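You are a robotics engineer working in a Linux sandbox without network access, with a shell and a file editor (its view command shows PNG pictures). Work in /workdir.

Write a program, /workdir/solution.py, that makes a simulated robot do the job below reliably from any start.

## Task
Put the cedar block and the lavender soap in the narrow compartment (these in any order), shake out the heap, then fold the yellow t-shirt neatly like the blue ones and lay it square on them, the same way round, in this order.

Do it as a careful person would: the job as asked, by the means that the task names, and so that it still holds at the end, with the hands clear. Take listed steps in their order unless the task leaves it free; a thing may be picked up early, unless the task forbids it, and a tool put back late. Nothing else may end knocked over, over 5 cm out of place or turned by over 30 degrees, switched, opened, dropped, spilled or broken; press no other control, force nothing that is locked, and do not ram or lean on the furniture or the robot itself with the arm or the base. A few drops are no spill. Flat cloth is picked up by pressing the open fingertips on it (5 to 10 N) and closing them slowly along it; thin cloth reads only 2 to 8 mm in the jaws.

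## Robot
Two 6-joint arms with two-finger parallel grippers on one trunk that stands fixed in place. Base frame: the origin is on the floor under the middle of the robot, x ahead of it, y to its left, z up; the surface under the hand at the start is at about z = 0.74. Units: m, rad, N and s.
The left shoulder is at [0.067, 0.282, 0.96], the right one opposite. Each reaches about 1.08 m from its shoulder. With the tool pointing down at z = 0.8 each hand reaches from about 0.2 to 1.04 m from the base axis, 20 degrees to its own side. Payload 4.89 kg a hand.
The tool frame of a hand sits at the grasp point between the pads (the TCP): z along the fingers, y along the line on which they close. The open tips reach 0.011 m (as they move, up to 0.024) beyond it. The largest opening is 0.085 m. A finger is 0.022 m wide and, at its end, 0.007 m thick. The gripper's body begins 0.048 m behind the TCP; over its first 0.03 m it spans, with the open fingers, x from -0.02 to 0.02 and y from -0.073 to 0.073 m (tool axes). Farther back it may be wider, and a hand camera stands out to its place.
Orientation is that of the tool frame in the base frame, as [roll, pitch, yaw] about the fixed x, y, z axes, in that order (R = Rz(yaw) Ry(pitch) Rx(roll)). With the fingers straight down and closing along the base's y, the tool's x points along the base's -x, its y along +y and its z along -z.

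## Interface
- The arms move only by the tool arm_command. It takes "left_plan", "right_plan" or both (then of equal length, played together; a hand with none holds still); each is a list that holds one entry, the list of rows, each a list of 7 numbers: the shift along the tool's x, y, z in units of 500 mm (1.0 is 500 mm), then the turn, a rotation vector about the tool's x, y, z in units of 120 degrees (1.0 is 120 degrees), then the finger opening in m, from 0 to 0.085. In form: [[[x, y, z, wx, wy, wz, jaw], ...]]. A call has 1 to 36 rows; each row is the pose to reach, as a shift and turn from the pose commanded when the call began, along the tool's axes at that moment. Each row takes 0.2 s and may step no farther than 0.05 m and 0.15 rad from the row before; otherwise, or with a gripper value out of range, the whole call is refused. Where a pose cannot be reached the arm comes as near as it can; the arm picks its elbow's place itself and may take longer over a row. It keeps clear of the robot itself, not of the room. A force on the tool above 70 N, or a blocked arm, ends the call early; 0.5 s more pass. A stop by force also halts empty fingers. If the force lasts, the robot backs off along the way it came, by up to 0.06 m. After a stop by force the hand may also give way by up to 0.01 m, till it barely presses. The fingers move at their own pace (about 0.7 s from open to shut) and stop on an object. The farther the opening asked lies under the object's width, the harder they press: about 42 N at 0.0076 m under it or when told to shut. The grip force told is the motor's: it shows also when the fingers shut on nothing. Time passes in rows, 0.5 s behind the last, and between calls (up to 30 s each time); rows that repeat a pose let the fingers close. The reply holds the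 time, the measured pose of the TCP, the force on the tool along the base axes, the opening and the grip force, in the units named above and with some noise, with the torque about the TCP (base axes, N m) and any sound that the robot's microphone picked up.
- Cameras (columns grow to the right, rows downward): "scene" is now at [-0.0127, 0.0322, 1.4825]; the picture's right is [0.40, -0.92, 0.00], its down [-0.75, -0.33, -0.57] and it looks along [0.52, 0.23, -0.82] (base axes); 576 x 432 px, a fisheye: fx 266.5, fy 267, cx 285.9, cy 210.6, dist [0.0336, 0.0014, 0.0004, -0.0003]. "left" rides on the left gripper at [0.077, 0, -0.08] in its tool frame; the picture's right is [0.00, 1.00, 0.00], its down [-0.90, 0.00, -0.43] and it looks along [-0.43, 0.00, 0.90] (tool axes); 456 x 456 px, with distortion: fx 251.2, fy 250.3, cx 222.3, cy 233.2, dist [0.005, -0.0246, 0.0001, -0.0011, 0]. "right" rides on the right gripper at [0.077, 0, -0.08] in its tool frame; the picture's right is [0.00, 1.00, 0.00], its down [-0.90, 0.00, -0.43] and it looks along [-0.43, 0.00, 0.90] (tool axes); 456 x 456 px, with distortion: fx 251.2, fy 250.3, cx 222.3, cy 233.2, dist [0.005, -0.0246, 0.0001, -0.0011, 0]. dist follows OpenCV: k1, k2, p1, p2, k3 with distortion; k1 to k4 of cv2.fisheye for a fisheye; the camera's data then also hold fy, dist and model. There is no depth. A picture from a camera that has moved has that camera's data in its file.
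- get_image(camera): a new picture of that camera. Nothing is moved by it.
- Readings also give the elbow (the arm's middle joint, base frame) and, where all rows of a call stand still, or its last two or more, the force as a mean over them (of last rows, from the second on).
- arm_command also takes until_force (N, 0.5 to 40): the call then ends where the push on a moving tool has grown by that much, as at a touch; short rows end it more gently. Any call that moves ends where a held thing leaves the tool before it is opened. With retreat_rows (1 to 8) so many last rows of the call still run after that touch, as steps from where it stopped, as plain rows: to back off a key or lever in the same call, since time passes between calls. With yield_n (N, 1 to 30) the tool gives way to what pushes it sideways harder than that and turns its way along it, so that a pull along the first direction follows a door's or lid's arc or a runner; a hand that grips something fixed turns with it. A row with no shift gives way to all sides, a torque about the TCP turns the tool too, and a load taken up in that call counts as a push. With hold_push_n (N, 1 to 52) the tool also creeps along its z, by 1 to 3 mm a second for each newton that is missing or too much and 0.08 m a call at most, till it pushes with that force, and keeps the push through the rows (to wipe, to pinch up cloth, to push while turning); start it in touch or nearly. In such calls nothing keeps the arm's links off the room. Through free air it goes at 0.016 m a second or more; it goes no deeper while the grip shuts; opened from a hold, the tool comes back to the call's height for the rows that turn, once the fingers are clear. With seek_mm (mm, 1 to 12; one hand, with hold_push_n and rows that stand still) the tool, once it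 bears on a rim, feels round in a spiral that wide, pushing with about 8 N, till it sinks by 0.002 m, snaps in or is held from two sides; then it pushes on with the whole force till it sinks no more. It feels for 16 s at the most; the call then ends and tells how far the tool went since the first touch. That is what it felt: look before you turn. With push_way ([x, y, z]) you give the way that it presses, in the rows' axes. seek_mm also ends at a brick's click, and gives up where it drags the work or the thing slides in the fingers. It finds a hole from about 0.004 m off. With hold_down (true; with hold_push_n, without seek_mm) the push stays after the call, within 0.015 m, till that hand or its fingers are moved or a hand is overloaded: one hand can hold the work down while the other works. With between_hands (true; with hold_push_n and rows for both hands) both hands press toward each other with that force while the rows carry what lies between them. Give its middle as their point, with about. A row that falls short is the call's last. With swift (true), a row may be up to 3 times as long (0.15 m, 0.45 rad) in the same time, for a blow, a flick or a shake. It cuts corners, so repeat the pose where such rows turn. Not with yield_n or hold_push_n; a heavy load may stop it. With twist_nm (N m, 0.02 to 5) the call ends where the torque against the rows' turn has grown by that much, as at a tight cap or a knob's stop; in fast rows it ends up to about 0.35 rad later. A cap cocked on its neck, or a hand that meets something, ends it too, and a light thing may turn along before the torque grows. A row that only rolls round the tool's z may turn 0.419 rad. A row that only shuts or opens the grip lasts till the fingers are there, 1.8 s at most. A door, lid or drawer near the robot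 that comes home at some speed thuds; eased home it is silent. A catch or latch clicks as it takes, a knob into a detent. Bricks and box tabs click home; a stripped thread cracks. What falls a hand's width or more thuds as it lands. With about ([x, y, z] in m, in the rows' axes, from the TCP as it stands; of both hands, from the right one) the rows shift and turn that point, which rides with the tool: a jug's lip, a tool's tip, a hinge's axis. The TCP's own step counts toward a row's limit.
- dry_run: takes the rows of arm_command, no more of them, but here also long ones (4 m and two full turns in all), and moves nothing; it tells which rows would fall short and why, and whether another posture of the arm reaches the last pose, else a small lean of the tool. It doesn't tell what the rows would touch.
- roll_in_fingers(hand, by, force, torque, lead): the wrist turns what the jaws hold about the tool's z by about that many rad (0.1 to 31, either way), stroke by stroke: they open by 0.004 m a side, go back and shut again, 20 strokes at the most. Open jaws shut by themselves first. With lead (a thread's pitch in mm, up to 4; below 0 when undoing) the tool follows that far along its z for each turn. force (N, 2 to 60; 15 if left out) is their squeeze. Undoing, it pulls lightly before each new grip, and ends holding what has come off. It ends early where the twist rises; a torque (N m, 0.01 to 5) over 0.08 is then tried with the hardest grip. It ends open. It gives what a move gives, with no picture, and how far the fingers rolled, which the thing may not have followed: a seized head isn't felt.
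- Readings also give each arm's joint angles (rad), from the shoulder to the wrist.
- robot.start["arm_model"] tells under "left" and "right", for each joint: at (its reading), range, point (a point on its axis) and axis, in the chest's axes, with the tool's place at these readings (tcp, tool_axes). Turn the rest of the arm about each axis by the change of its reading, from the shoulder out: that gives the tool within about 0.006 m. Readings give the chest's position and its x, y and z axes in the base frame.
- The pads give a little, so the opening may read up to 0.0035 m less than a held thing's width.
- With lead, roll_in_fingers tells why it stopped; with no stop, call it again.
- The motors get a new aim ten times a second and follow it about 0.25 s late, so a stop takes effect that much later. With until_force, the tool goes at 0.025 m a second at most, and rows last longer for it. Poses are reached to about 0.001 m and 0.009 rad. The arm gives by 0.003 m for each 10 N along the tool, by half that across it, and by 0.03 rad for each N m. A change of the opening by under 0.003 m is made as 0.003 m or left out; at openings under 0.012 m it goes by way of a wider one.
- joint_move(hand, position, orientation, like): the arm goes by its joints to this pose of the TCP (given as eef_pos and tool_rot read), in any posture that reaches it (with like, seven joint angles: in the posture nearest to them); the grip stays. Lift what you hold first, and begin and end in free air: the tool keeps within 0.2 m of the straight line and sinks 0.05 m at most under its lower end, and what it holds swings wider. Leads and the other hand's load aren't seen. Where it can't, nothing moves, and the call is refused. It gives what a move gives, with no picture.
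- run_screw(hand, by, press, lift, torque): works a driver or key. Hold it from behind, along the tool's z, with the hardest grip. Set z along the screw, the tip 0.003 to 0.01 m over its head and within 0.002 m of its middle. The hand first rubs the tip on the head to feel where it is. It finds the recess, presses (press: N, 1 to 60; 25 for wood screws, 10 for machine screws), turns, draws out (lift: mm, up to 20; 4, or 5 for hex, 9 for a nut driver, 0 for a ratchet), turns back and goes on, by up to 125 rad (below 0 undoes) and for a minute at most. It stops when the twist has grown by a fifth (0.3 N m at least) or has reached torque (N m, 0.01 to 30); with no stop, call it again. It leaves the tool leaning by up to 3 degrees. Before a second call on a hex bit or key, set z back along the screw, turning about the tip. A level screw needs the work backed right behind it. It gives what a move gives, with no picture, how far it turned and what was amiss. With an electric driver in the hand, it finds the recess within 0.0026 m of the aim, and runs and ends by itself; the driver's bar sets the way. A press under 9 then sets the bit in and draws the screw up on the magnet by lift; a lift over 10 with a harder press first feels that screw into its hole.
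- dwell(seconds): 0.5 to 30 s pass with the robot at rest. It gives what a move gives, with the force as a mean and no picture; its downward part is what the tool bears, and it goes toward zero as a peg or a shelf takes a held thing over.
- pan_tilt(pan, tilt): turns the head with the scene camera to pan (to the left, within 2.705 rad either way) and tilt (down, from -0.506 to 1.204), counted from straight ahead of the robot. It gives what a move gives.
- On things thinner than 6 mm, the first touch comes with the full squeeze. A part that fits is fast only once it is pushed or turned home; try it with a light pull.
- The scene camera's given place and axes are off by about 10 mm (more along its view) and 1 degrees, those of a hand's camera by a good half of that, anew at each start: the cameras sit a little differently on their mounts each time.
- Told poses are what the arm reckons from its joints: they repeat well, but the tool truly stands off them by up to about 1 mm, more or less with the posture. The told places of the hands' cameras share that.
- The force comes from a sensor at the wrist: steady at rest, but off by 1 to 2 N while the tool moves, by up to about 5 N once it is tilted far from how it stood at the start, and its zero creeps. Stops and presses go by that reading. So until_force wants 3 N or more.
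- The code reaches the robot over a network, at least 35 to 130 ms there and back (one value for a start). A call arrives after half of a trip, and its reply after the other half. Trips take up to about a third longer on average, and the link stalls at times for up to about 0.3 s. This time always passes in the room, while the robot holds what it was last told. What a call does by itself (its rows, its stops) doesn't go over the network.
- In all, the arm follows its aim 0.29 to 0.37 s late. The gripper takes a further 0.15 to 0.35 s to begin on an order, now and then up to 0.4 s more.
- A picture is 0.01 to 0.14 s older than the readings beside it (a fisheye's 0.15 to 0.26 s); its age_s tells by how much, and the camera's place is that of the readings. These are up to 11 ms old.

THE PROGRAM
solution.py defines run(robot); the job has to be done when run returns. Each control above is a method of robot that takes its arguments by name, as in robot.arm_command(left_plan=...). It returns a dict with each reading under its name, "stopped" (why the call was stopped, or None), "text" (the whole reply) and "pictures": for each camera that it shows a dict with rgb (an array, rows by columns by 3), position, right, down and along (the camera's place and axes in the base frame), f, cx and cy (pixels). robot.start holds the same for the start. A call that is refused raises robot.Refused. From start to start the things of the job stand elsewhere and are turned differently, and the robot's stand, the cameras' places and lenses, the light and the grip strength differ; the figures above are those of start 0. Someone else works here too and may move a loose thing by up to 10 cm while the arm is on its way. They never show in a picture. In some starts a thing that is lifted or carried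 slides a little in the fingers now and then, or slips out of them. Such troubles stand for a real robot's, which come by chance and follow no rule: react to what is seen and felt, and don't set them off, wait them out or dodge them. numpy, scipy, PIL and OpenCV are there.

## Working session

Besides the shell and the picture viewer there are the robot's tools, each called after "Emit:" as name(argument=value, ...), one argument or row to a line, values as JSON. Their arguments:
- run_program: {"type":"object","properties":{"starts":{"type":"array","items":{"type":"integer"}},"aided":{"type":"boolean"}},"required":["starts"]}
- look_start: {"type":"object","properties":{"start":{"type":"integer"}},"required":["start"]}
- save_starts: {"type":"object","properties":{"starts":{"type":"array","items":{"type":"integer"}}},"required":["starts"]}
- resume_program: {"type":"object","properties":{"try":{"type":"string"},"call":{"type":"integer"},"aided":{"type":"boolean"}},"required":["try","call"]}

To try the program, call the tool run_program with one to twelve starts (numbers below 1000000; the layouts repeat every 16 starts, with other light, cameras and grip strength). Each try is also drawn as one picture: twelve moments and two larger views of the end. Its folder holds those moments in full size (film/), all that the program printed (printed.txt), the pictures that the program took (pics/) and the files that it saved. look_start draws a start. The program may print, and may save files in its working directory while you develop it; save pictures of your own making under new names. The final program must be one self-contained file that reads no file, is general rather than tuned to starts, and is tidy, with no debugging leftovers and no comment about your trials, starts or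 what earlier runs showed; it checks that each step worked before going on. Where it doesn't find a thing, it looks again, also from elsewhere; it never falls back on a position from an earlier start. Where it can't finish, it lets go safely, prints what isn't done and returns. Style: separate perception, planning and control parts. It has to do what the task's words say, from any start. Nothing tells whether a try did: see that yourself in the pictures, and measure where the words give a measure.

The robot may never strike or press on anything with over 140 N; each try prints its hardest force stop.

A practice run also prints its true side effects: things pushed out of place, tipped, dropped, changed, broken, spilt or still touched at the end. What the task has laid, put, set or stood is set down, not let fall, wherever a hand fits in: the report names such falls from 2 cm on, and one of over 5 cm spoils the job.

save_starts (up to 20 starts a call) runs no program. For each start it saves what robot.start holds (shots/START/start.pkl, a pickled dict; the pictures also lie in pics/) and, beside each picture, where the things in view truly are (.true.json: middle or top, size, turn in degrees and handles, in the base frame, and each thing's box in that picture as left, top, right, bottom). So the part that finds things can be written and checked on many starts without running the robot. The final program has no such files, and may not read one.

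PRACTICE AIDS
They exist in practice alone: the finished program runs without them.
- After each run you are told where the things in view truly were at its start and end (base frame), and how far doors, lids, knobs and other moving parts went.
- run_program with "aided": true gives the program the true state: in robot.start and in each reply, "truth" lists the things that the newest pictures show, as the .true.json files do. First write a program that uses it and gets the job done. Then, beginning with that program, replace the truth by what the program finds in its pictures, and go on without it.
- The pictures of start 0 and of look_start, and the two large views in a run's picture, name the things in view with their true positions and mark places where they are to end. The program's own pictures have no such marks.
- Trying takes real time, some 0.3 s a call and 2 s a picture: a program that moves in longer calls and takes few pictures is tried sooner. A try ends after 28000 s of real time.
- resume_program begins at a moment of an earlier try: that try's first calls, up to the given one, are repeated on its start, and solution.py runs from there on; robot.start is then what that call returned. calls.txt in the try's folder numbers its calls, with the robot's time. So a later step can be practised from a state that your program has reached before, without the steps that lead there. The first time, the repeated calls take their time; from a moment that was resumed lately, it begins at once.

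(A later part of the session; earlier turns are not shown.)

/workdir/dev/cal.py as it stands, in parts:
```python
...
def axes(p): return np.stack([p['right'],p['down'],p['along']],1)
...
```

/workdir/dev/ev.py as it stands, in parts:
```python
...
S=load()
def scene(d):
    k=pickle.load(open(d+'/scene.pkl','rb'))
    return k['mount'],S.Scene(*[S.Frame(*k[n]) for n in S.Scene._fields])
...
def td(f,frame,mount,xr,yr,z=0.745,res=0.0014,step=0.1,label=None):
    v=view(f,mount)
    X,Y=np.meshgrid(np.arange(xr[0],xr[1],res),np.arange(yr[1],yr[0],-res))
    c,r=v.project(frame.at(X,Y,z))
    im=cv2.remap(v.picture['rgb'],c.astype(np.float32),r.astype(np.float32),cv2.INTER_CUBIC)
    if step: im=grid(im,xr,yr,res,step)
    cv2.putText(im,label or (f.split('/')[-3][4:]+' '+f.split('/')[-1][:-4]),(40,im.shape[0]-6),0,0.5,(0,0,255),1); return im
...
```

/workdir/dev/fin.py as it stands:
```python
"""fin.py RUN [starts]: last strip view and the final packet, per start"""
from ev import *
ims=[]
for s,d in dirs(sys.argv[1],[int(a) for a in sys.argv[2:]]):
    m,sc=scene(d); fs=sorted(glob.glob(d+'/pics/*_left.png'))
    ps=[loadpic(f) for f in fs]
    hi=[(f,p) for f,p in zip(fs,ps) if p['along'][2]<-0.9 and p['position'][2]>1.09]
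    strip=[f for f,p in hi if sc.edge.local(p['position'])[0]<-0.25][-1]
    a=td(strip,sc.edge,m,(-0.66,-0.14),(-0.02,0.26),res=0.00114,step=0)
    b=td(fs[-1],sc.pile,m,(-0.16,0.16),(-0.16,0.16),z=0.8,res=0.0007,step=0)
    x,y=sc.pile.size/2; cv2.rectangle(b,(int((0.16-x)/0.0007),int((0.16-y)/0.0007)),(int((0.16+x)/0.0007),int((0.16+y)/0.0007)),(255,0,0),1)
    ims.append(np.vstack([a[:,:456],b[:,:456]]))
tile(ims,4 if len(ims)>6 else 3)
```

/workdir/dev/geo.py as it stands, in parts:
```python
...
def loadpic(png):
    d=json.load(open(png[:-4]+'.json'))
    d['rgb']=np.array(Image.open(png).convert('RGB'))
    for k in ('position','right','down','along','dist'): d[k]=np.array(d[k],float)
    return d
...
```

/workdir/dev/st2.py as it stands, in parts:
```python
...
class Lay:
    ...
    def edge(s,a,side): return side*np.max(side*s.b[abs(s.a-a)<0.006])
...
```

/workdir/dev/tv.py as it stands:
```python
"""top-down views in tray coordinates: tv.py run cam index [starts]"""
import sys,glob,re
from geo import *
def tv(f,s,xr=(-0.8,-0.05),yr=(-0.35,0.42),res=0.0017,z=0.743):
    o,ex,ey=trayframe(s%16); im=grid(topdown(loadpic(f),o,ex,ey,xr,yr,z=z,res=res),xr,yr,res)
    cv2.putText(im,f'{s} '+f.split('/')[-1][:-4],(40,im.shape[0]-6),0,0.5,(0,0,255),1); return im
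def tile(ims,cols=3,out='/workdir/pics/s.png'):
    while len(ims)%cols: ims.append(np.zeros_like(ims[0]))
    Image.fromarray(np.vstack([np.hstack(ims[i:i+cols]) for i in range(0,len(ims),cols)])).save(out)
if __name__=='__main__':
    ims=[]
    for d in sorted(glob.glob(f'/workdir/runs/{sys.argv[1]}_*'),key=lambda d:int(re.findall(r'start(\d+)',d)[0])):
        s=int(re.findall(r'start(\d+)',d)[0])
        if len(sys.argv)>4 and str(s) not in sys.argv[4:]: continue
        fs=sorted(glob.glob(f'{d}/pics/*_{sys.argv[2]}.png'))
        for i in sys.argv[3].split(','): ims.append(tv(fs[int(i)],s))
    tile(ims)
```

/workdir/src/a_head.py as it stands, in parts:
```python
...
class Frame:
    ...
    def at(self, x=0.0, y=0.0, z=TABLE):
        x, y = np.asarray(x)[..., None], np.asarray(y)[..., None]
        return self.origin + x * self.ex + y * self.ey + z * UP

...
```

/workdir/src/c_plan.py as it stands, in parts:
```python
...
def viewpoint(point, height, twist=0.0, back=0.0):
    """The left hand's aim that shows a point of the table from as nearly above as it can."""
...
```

```bash
cd /workdir/dev; cat > mv.py <<'E'
"""mv.py RUN start:i,j,k ...: the views on which the moves were chosen (0 = the heap)"""
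from ev import *
ims=[]
for a in sys.argv[2:]:
    s,idx=a.split(':'); d=f'/workdir/runs/{sys.argv[1]}_start{s}'; m,sc=scene(d)
    fs=[f for f in sorted(glob.glob(d+'/pics/*_left.png'),key=lambda f:int(f.split('/')[-1].split('_')[0])) if int(f.split('/')[-1].split('_')[0])>20]
    want=S.viewpoint(sc.edge.at(-0.39,0.21),0.47); P=want.tip+want.axes@S.CAMERA
    hi=[f for f in fs if np.linalg.norm(loadpic(f)['position']-P)<0.012]
    for i in idx.split(','):
        if int(i)<len(hi): ims.append(td(hi[int(i)],sc.edge,m,(-0.72,-0.1),(-0.04,0.53),res=0.0022,step=0,label=f'{s}:{i}'))
tile(ims,5)
E
python mv.py 017 96:2 98:2 104:2 107:2 111:2 97:2,3,4,5,6 99:2,3,4 105:2,3 101:2,3,5 109:2,3 102:2,3,4,5,6 100:0,1,2,3,4
```

```text
(no output)
```

View /workdir/pics/s.png

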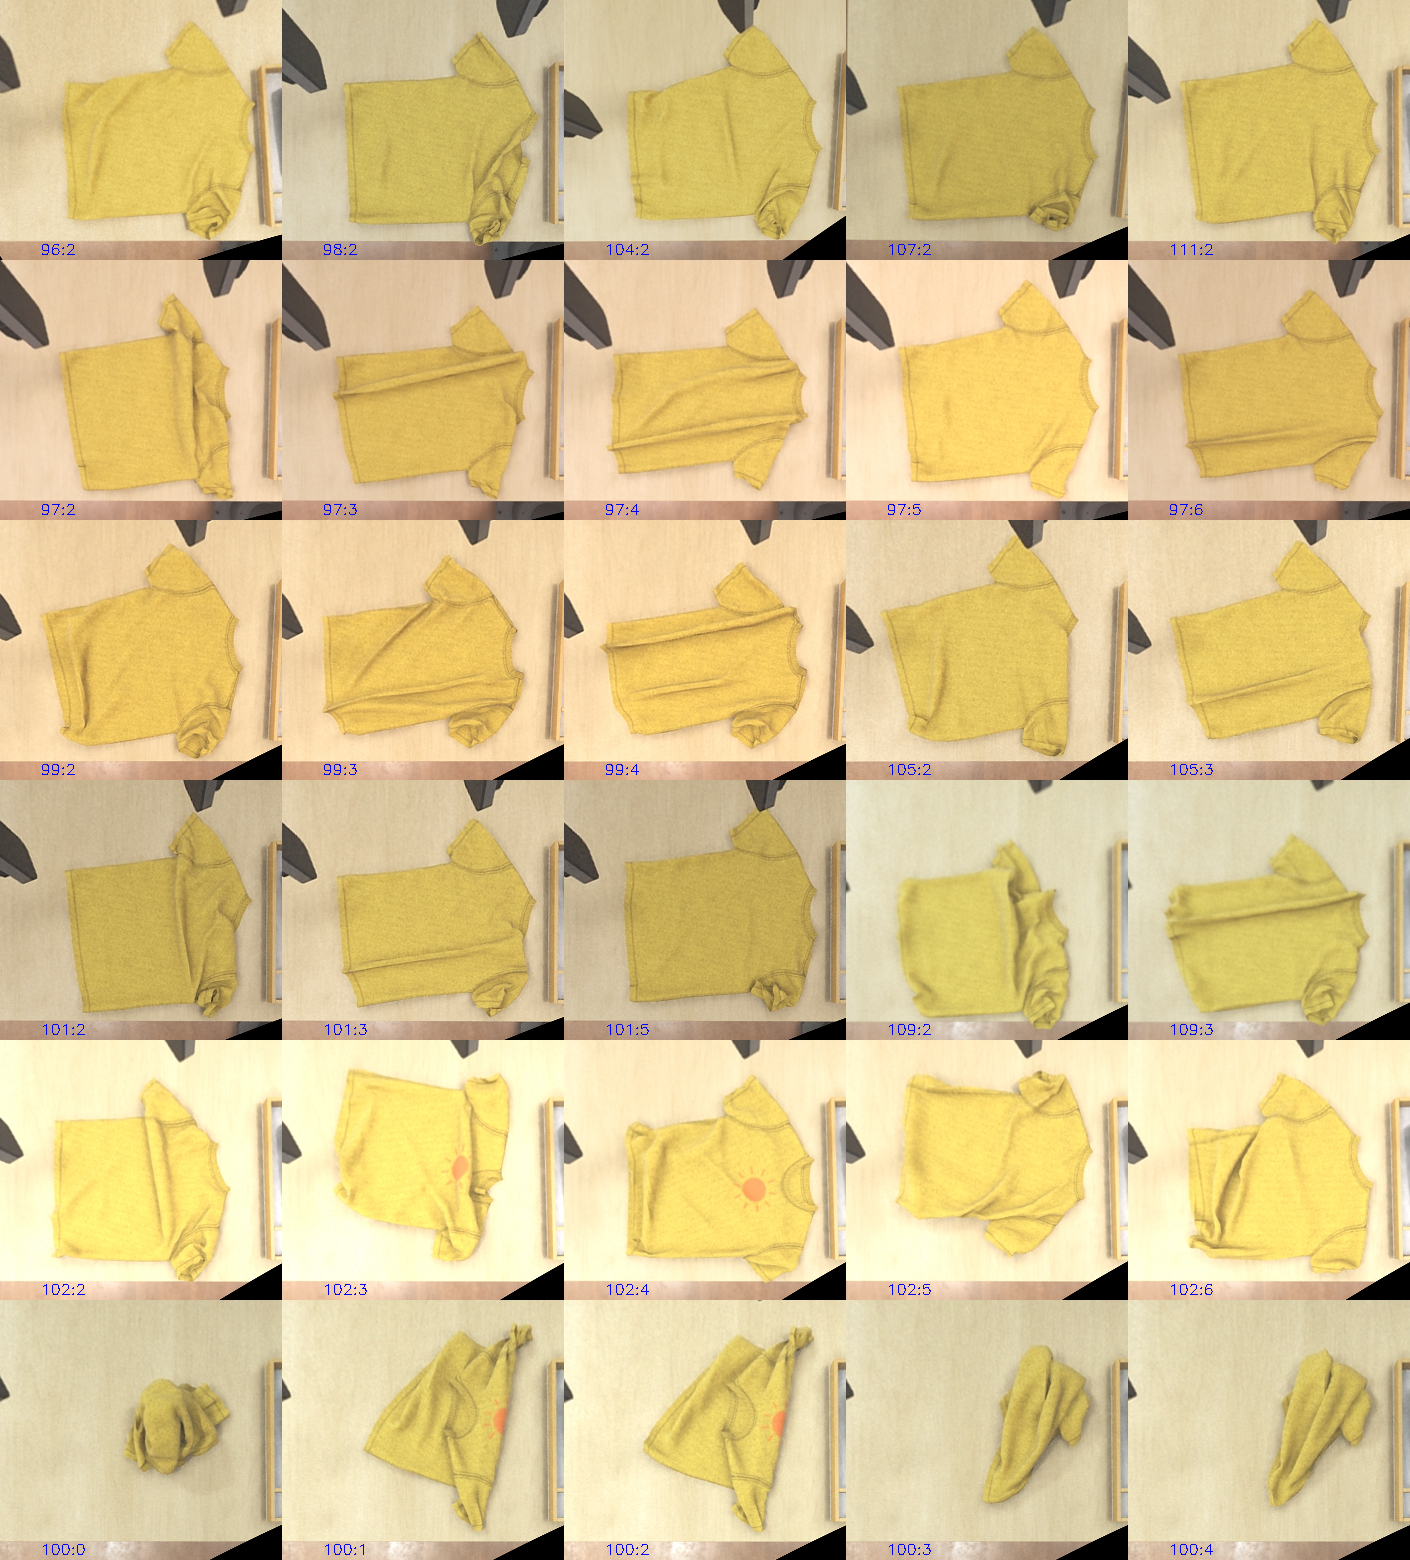

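```bash
cd /workdir/dev; python fin.py 017 97 98 99 101 102 104 109 111; grep -vE "TRUE|OUTLINE" ../runs/017_start100/log.txt | grep -A44 "MOVE side" | head -48 | cut -c1-200
```

```text
   MOVE side area 0.080 len 0.325 shoulders 0.301 0.186 hem True front False neck False
   PINCH left [-0.519  0.202] twist -0.20 tilt 0.20 right [-0.429  0.146] twist 0.40 tilt 0.75
t=135.5 real=814 shake_by_side n=20 {} l:[1.028 0.256 0.86 ] F[-1.  0. -0.] gap 0.0405 r:[0.866 0.224 0.868] F[-0.  0. -0.] gap 0.0332  
t=137.1 real=820 shake_by_side n=4 {} l:[0.999 0.25  0.75 ] F[-0.  0.  0.] gap 0.0405 r:[0.895 0.23  0.756] F[-0.  0.  0.] gap 0.0332  
t=138.8 real=840 shake_by_side n=5 {'hold_push_n': 7} l:[1.001 0.25  0.742] F[-2. -0.  6.] gap 0.0405 r:[0.903 0.233 0.747] F[-1.  1.  2.] gap 0.0332  
t=141.0 real=867 shake_by_side n=1 {'hold_push_n': 7} l:[1.001 0.249 0.744] F[-1. -2.  8.] gap 0.0027 r:[0.905 0.235 0.748] F[-2.  1.  6.] gap 0.0000  
PRINT Trying again: the right hand holds no cloth
t=141.9 real=880 recover n=1 {} l:[1.001 0.25  0.76 ] F[ 0. -0. -0.] gap 0.0027 r:[0.905 0.235 0.764] F[ 0.  1. -1.] gap 0.0000  
t=143.5 real=896 recover n=1 {} l:[1.001 0.25  0.761] F[-0.  0.  0.] gap 0.0400 r:[0.905 0.235 0.765] F[-0.  1. -1.] gap 0.0400  
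t=145.2 real=898 recover n=4 {} l:[1.002 0.25  0.92 ] F[-1. -0.  1.] gap 0.0400 r:[0.906 0.235 0.92 ] F[0. 1. 0.] gap 0.0400  
t=150.2 real=906 see_shirt n=20 {} l:[0.833 0.177 1.109] F[1. 0. 1.] gap 0.0848 r:[ 0.446 -0.498  0.979] F[-0. -0.  0.] gap 0.0400  
   MOVE side area 0.079 len 0.324 shoulders 0.299 0.184 hem True front False neck False
   PINCH left [-0.522  0.197] twist -0.20 tilt 0.20 right [-0.432  0.144] twist 0.40 tilt 0.75
t=156.3 real=915 shake_by_side n=20 {} l:[1.028 0.262 0.859] F[-0. -0.  0.] gap 0.0397 r:[0.866 0.227 0.862] F[ 0.  2. -0.] gap 0.0308  
t=157.9 real=921 shake_by_side n=4 {} l:[0.999 0.256 0.75 ] F[-0. -1.  0.] gap 0.0397 r:[0.896 0.234 0.757] F[-1.  0. -1.] gap 0.0308  
t=159.6 real=938 shake_by_side n=5 {'hold_push_n': 7} l:[1.001 0.256 0.743] F[-1.  0.  6.] gap 0.0400 r:[0.904 0.238 0.748] F[-1. -0.  2.] gap 0.0308  
t=161.6 real=972 shake_by_side n=1 {'hold_push_n': 7} l:[1.001 0.255 0.744] F[ 1. -2.  8.] gap 0.0027 r:[0.906 0.24  0.748] F[-1. -1.  6.] gap 0.0016  
t=165.9 real=1038 shake_by_side n=21 {} l:[0.875 0.329 1.162] F[-0. -0. -1.] gap 0.0027 r:[0.735 0.207 1.08 ] F[0. 1. 0.] gap 0.0000 stopped in row 17 (right hand): the held thing left the tool; the c
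PRINT Trying again: stopped in row 17 (right hand): the held thing left the tool; the commanded pose is now the measured one
t=170.8 real=1089 recover n=21 {} l:[0.83  0.214 0.848] F[ 0. -0. -0.] gap 0.0027 r:[0.69  0.092 0.765] F[-0.  1.  0.] gap 0.0000  
t=172.6 real=1107 recover n=1 {} l:[0.83  0.214 0.848] F[ 0. -0. -0.] gap 0.0397 r:[0.69  0.092 0.765] F[ 0.  1. -0.] gap 0.0400  
t=174.2 real=1110 recover n=4 {} l:[0.83  0.214 0.92 ] F[-0. -0. -1.] gap 0.0397 r:[0.69  0.092 0.92 ] F[-0.  1. -0.] gap 0.0400  
t=178.0 real=1115 see_shirt n=15 {} l:[0.833 0.178 1.109] F[ 0. -0. -1.] gap 0.0853 r:[ 0.449 -0.499  0.979] F[-0. -0. -0.] gap 0.0400  
   MOVE ends area 0.042 len 0.185 shoulders 0.125 0.167 hem False front False neck False
t=180.8 real=1121 shake_by_ends n=9 {} l:[0.818 0.043 0.994] F[-0.  1.  0.] gap 0.0853 r:[ 0.451 -0.501  0.981] F[-0. -1.  0.] gap 0.0400  
t=183.3 real=1125 shake_by_ends n=8 {} l:[0.845 0.073 1.001] F[-0. -0.  0.] gap 0.0853 r:[ 0.45 -0.5   0.98] F[ 0. -0. -0.] gap 0.0400  
   PINCH left [-0.397  0.097] twist 0.00 tilt 0.00 right [-0.3    0.411] twist 0.50 tilt 0.70
t=189.2 real=1134 shake_by_ends n=21 {} l:[0.818 0.265 0.858] F[ 0. -0. -0.] gap 0.0340 r:[ 1.005 -0.082  0.864] F[ 1. -1. -0.] gap 0.0367  
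t=190.8 real=1145 shake_by_ends n=4 {} l:[0.832 0.239 0.747] F[0. 0. 0.] gap 0.0340 r:[ 0.991 -0.055  0.756] F[ 0. -2. -0.] gap 0.0367  
t=192.6 real=1168 shake_by_ends n=5 {'hold_push_n': 7} l:[0.832 0.239 0.743] F[-1.  1.  7.] gap 0.0340 r:[ 1.    -0.06   0.745] F[-2. -1.  2.] gap 0.0373  
t=194.3 real=1196 shake_by_ends n=1 {'hold_push_n': 7} l:[0.833 0.238 0.744] F[1. 0. 7.] gap 0.0032 r:[ 1.001 -0.06   0.746] F[-3. -1.  7.] gap 0.0000  
PRINT Trying again: the right hand holds no cloth
t=195.4 real=1218 recover n=1 {} l:[0.832 0.238 0.761] F[0. 0. 0.] gap 0.0032 r:[ 1.002 -0.061  0.763] F[ 0. -1. -0.] gap 0.0000  
t=197.0 real=1242 recover n=1 {} l:[0.832 0.238 0.761] F[0. 0. 0.] gap 0.0400 r:[ 1.002 -0.061  0.763] F[ 0. -1. -1.] gap 0.0400  
t=198.6 real=1247 recover n=4 {} l:[0.831 0.238 0.92 ] F[ 0.  0. -0.] gap 0.0400 r:[ 1.002 -0.061  0.919] F[ 0. -1. -1.] gap 0.0400  
t=203.6 real=1254 see_shirt n=21 {} l:[0.833 0.176 1.11 ] F[ 0.  0. -1.] gap 0.0848 r:[ 0.449 -0.499  0.98 ] F[-0. -0.  0.] gap 0.0400  
   MOVE ends area 0.041 len 0.186 shoulders 0.134 0.163 hem False front False neck False
t=206.4 real=1260 shake_by_ends n=9 {} l:[0.817 0.045 0.993] F[-0.  1.  1.] gap 0.0848 r:[ 0.45  -0.501  0.98 ] F[-1.  0.  1.] gap 0.0400  
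t=208.9 real=1266 shake_by_ends n=8 {} l:[0.844 0.074 1.002] F[-0. -0.  0.] gap 0.0848 r:[ 0.45 -0.5   0.98] F[-0. -0.  0.] gap 0.0400  
   PINCH left [-0.391  0.092] twist 0.00 tilt 0.00 right [-0.298  0.402] twist 0.50 tilt 0.65
t=215.4 real=1277 shake_by_ends n=21 {} l:[0.811 0.265 0.858] F[ 0.  0. -0.] gap 0.0332 r:[ 0.998 -0.075  0.863] F[-0. -0. -0.] gap 0.0367  
t=216.9 real=1287 shake_by_ends n=4 {} l:[0.825 0.239 0.748] F[ 0.  0. -0.] gap 0.0332 r:[ 0.984 -0.05   0.756] F[ 0. -1.  0.] gap 0.0367  
t=218.7 real=1312 shake_by_ends n=5 {'hold_push_n': 7} l:[0.826 0.239 0.742] F[-1.  0.  7.] gap 0.0335 r:[ 0.991 -0.054  0.745] F[-2. -0.  3.] gap 0.0373  
t=224.4 real=1398 shake_by_ends n=1 {'hold_push_n': 7} l:[0.826 0.238 0.743] F[-1. -1.  7.] gap 0.0051 r:[ 0.993 -0.054  0.746] F[-0.  0.  7.] gap 0.0000  
PRINT Trying again: the right hand holds no cloth
t=225.6 real=1416 recover n=1 {} l:[0.825 0.239 0.762] F[ 0. -0. -0.] gap 0.0049 r:[ 0.993 -0.055  0.763] F[ 0. -0. -0.] gap 0.0000  
t=227.1 real=1435 recover n=1 {} l:[0.825 0.239 0.762] F[-0.  0. -1.] gap 0.0400 r:[ 0.993 -0.055  0.763] F[ 1. -1. -0.] gap 0.0400  
t=228.7 real=1444 recover n=4 {} l:[0.825 0.238 0.92 ] F[ 0. -0. -1.] gap 0.0400 r:[ 0.994 -0.056  0.919] F[ 0. -1. -0.] gap 0.0400  
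```

View /workdir/pics/s.png

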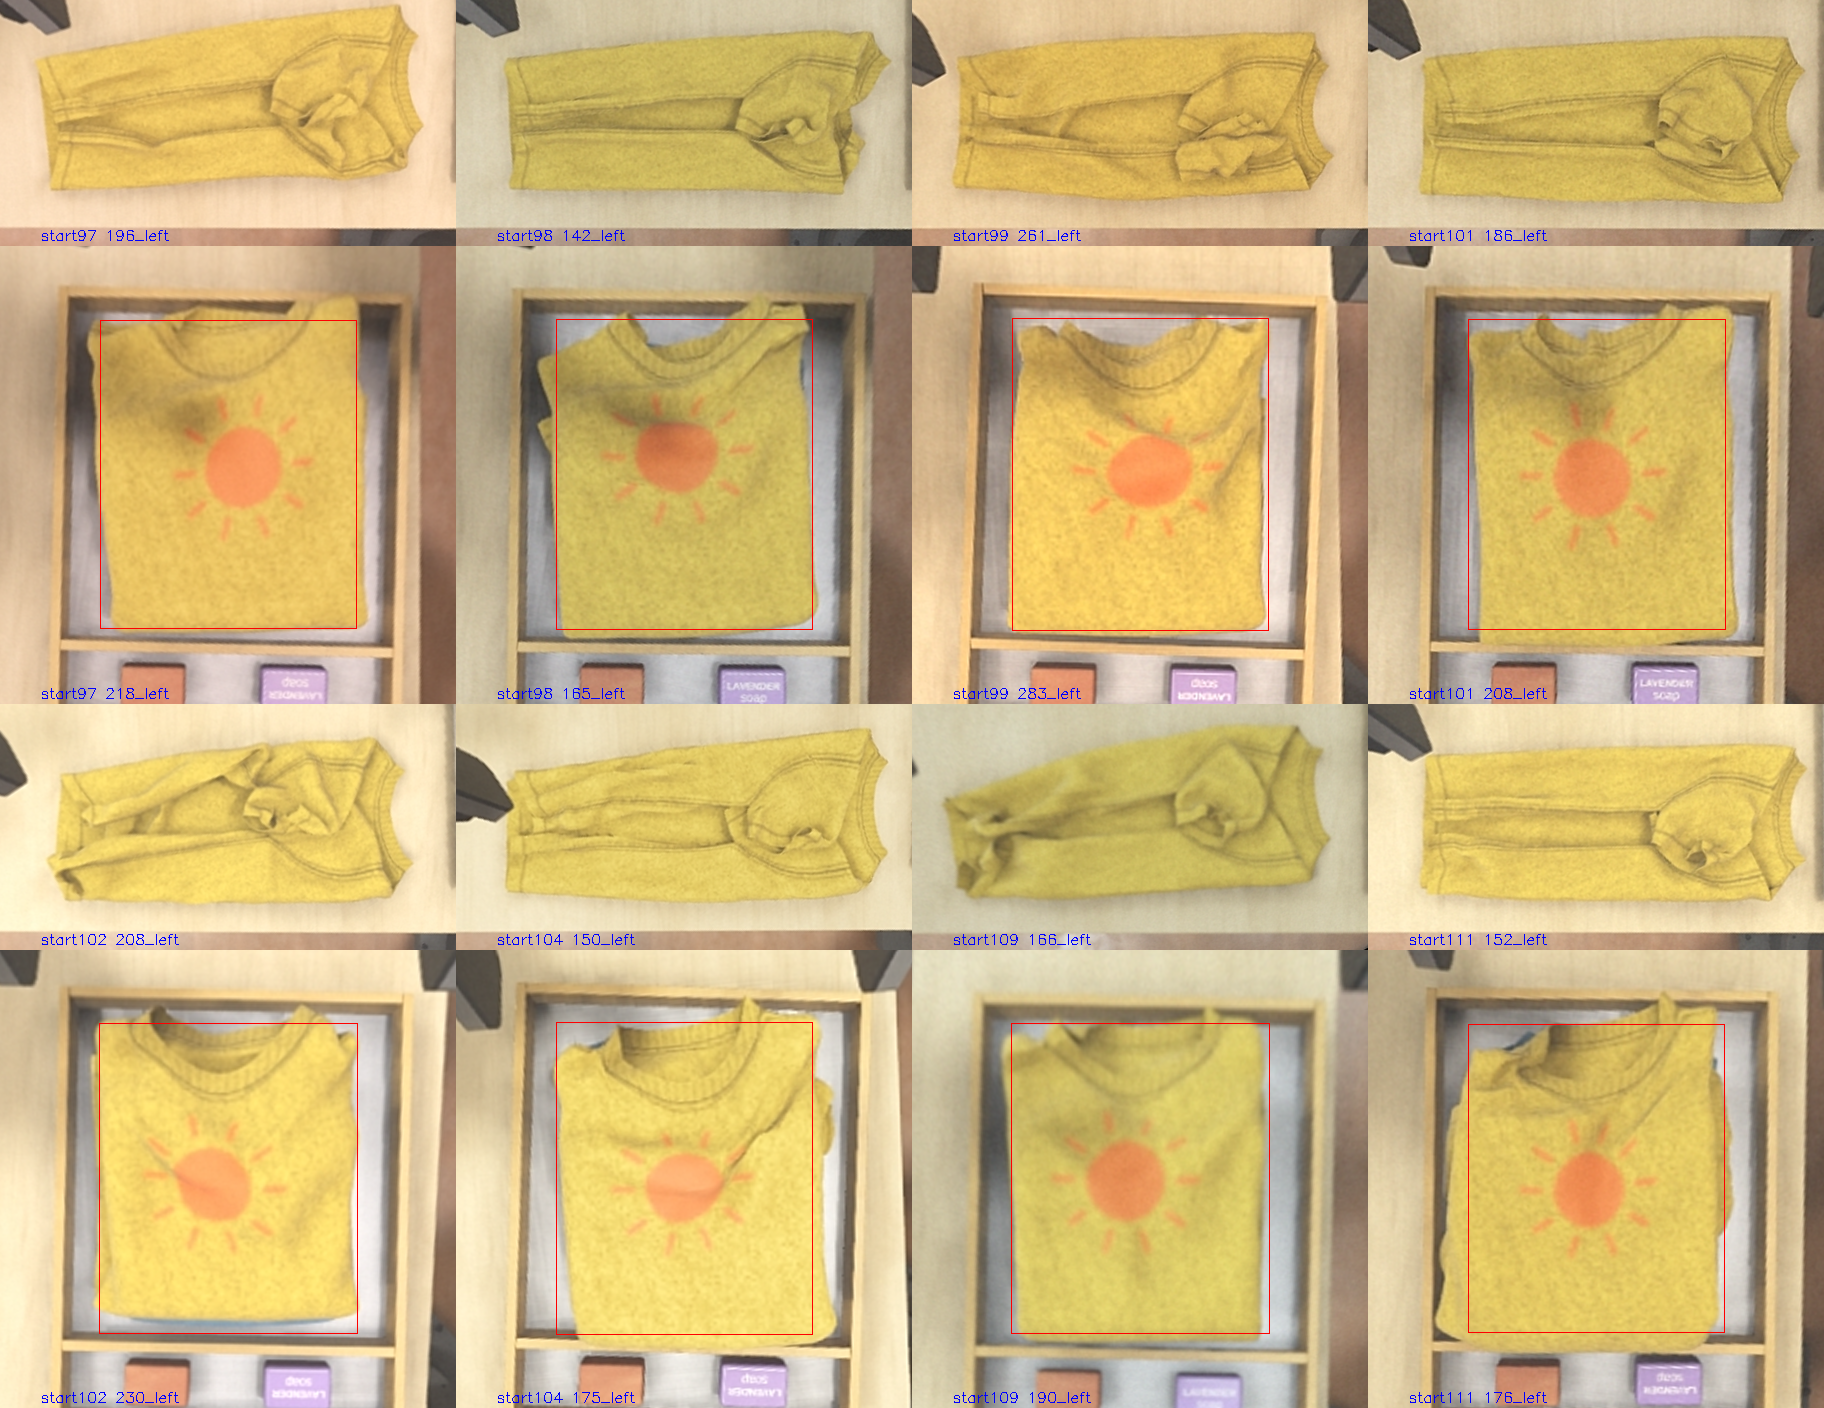

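```bash
cd /workdir/src; wc -l *.py; cat build.sh; cat a_head.py
```

```text
   98 a_head.py
  397 b_see.py
  530 c_plan.py
  144 d_ctl.py
  287 e_job.py
   84 hook.py
    2 variants.py
 1542 total
cd /workdir/src
if [ "$1" = final ]; then cat a_head.py b_see.py c_plan.py d_ctl.py e_job.py > ../solution.py; else cat a_head.py b_see.py c_plan.py d_ctl.py e_job.py hook.py variants.py > ../solution.py; fi
"""Stows two blocks in a tray, then shakes out a t-shirt, folds it and lays it on the pile.

The parts: geometry, perception (pictures to places), planning (places to hand poses),
control (hand poses to robot calls) and the job, which strings them together and checks each step.
Units are m, rad and N.
"""
import itertools
import math
from collections import namedtuple

import cv2
import numpy as np
from scipy.optimize import least_squares
from scipy.spatial.transform import Rotation

HANDS = ("left", "right")
UP = np.array([0.0, 0.0, 1.0])

TABLE = 0.74            # height of the table top
TRAY_FLOOR = 0.745
TRAY_RIM = 0.77
TRAY_WALL = 0.01        # thickness
PILE_TOP = 0.787
BLOCK_HEIGHT = 0.02
HALF_BODY = 0.16        # half the width of the t-shirt's body
TRIES = 4               # at each step


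class Trouble(Exception):
    """A step cannot go on as planned."""


# ---------------------------------------------------------------------------------------------
# Geometry
# ---------------------------------------------------------------------------------------------

def unit(vector):
    return np.asarray(vector, float) / np.linalg.norm(vector)


def wrap(angle, period=2 * np.pi):
    return (angle + period / 2) % period - period / 2


def level(heading):
    """The level unit vector with this heading."""
    return np.array([np.cos(heading), np.sin(heading), 0.0])


def heading_of(vector):
    return np.arctan2(vector[1], vector[0])


def at_height(point, z):
    return np.array([point[0], point[1], z])


def turn(vector):
    """The matrix of a rotation vector."""
    return Rotation.from_rotvec(vector).as_matrix()


def angle_between(axes, other):
    return np.arccos(np.clip((np.sum(axes * other) - 1) / 2, -1, 1))


class Frame:
    """Level axes on the table; with a size, also the rectangle round their origin."""

    def __init__(self, origin, angle, size=(0.0, 0.0)):
        self.origin = at_height(origin, 0.0)
        self.angle = wrap(angle)
        self.ex, self.ey = level(angle), level(angle + np.pi / 2)
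        self.size = np.array(size, float)

    def at(self, x=0.0, y=0.0, z=TABLE):
        x, y = np.asarray(x)[..., None], np.asarray(y)[..., None]
        return self.origin + x * self.ex + y * self.ey + z * UP

    def local(self, points):
        return (np.asarray(points)[..., :2] - self.origin[:2]) @ np.array([self.ex[:2], self.ey[:2]]).T

    def shifted(self, x, y, angle=0.0):
        return Frame(self.at(x, y), self.angle + angle, self.size)

    def distance(self, points):
        """Distance from the rectangle's outline, negative inside."""
        beyond = np.abs(self.local(points)) - self.size / 2
        return np.linalg.norm(np.maximum(beyond, 0), axis=-1) + np.minimum(beyond.max(axis=-1), 0)

    def corners(self):
        x, y = self.size / 2
        return self.at([-x, x, x, -x], [-y, -y, y, y])


BASE = Frame((0.0, 0.0), 0.0)
```

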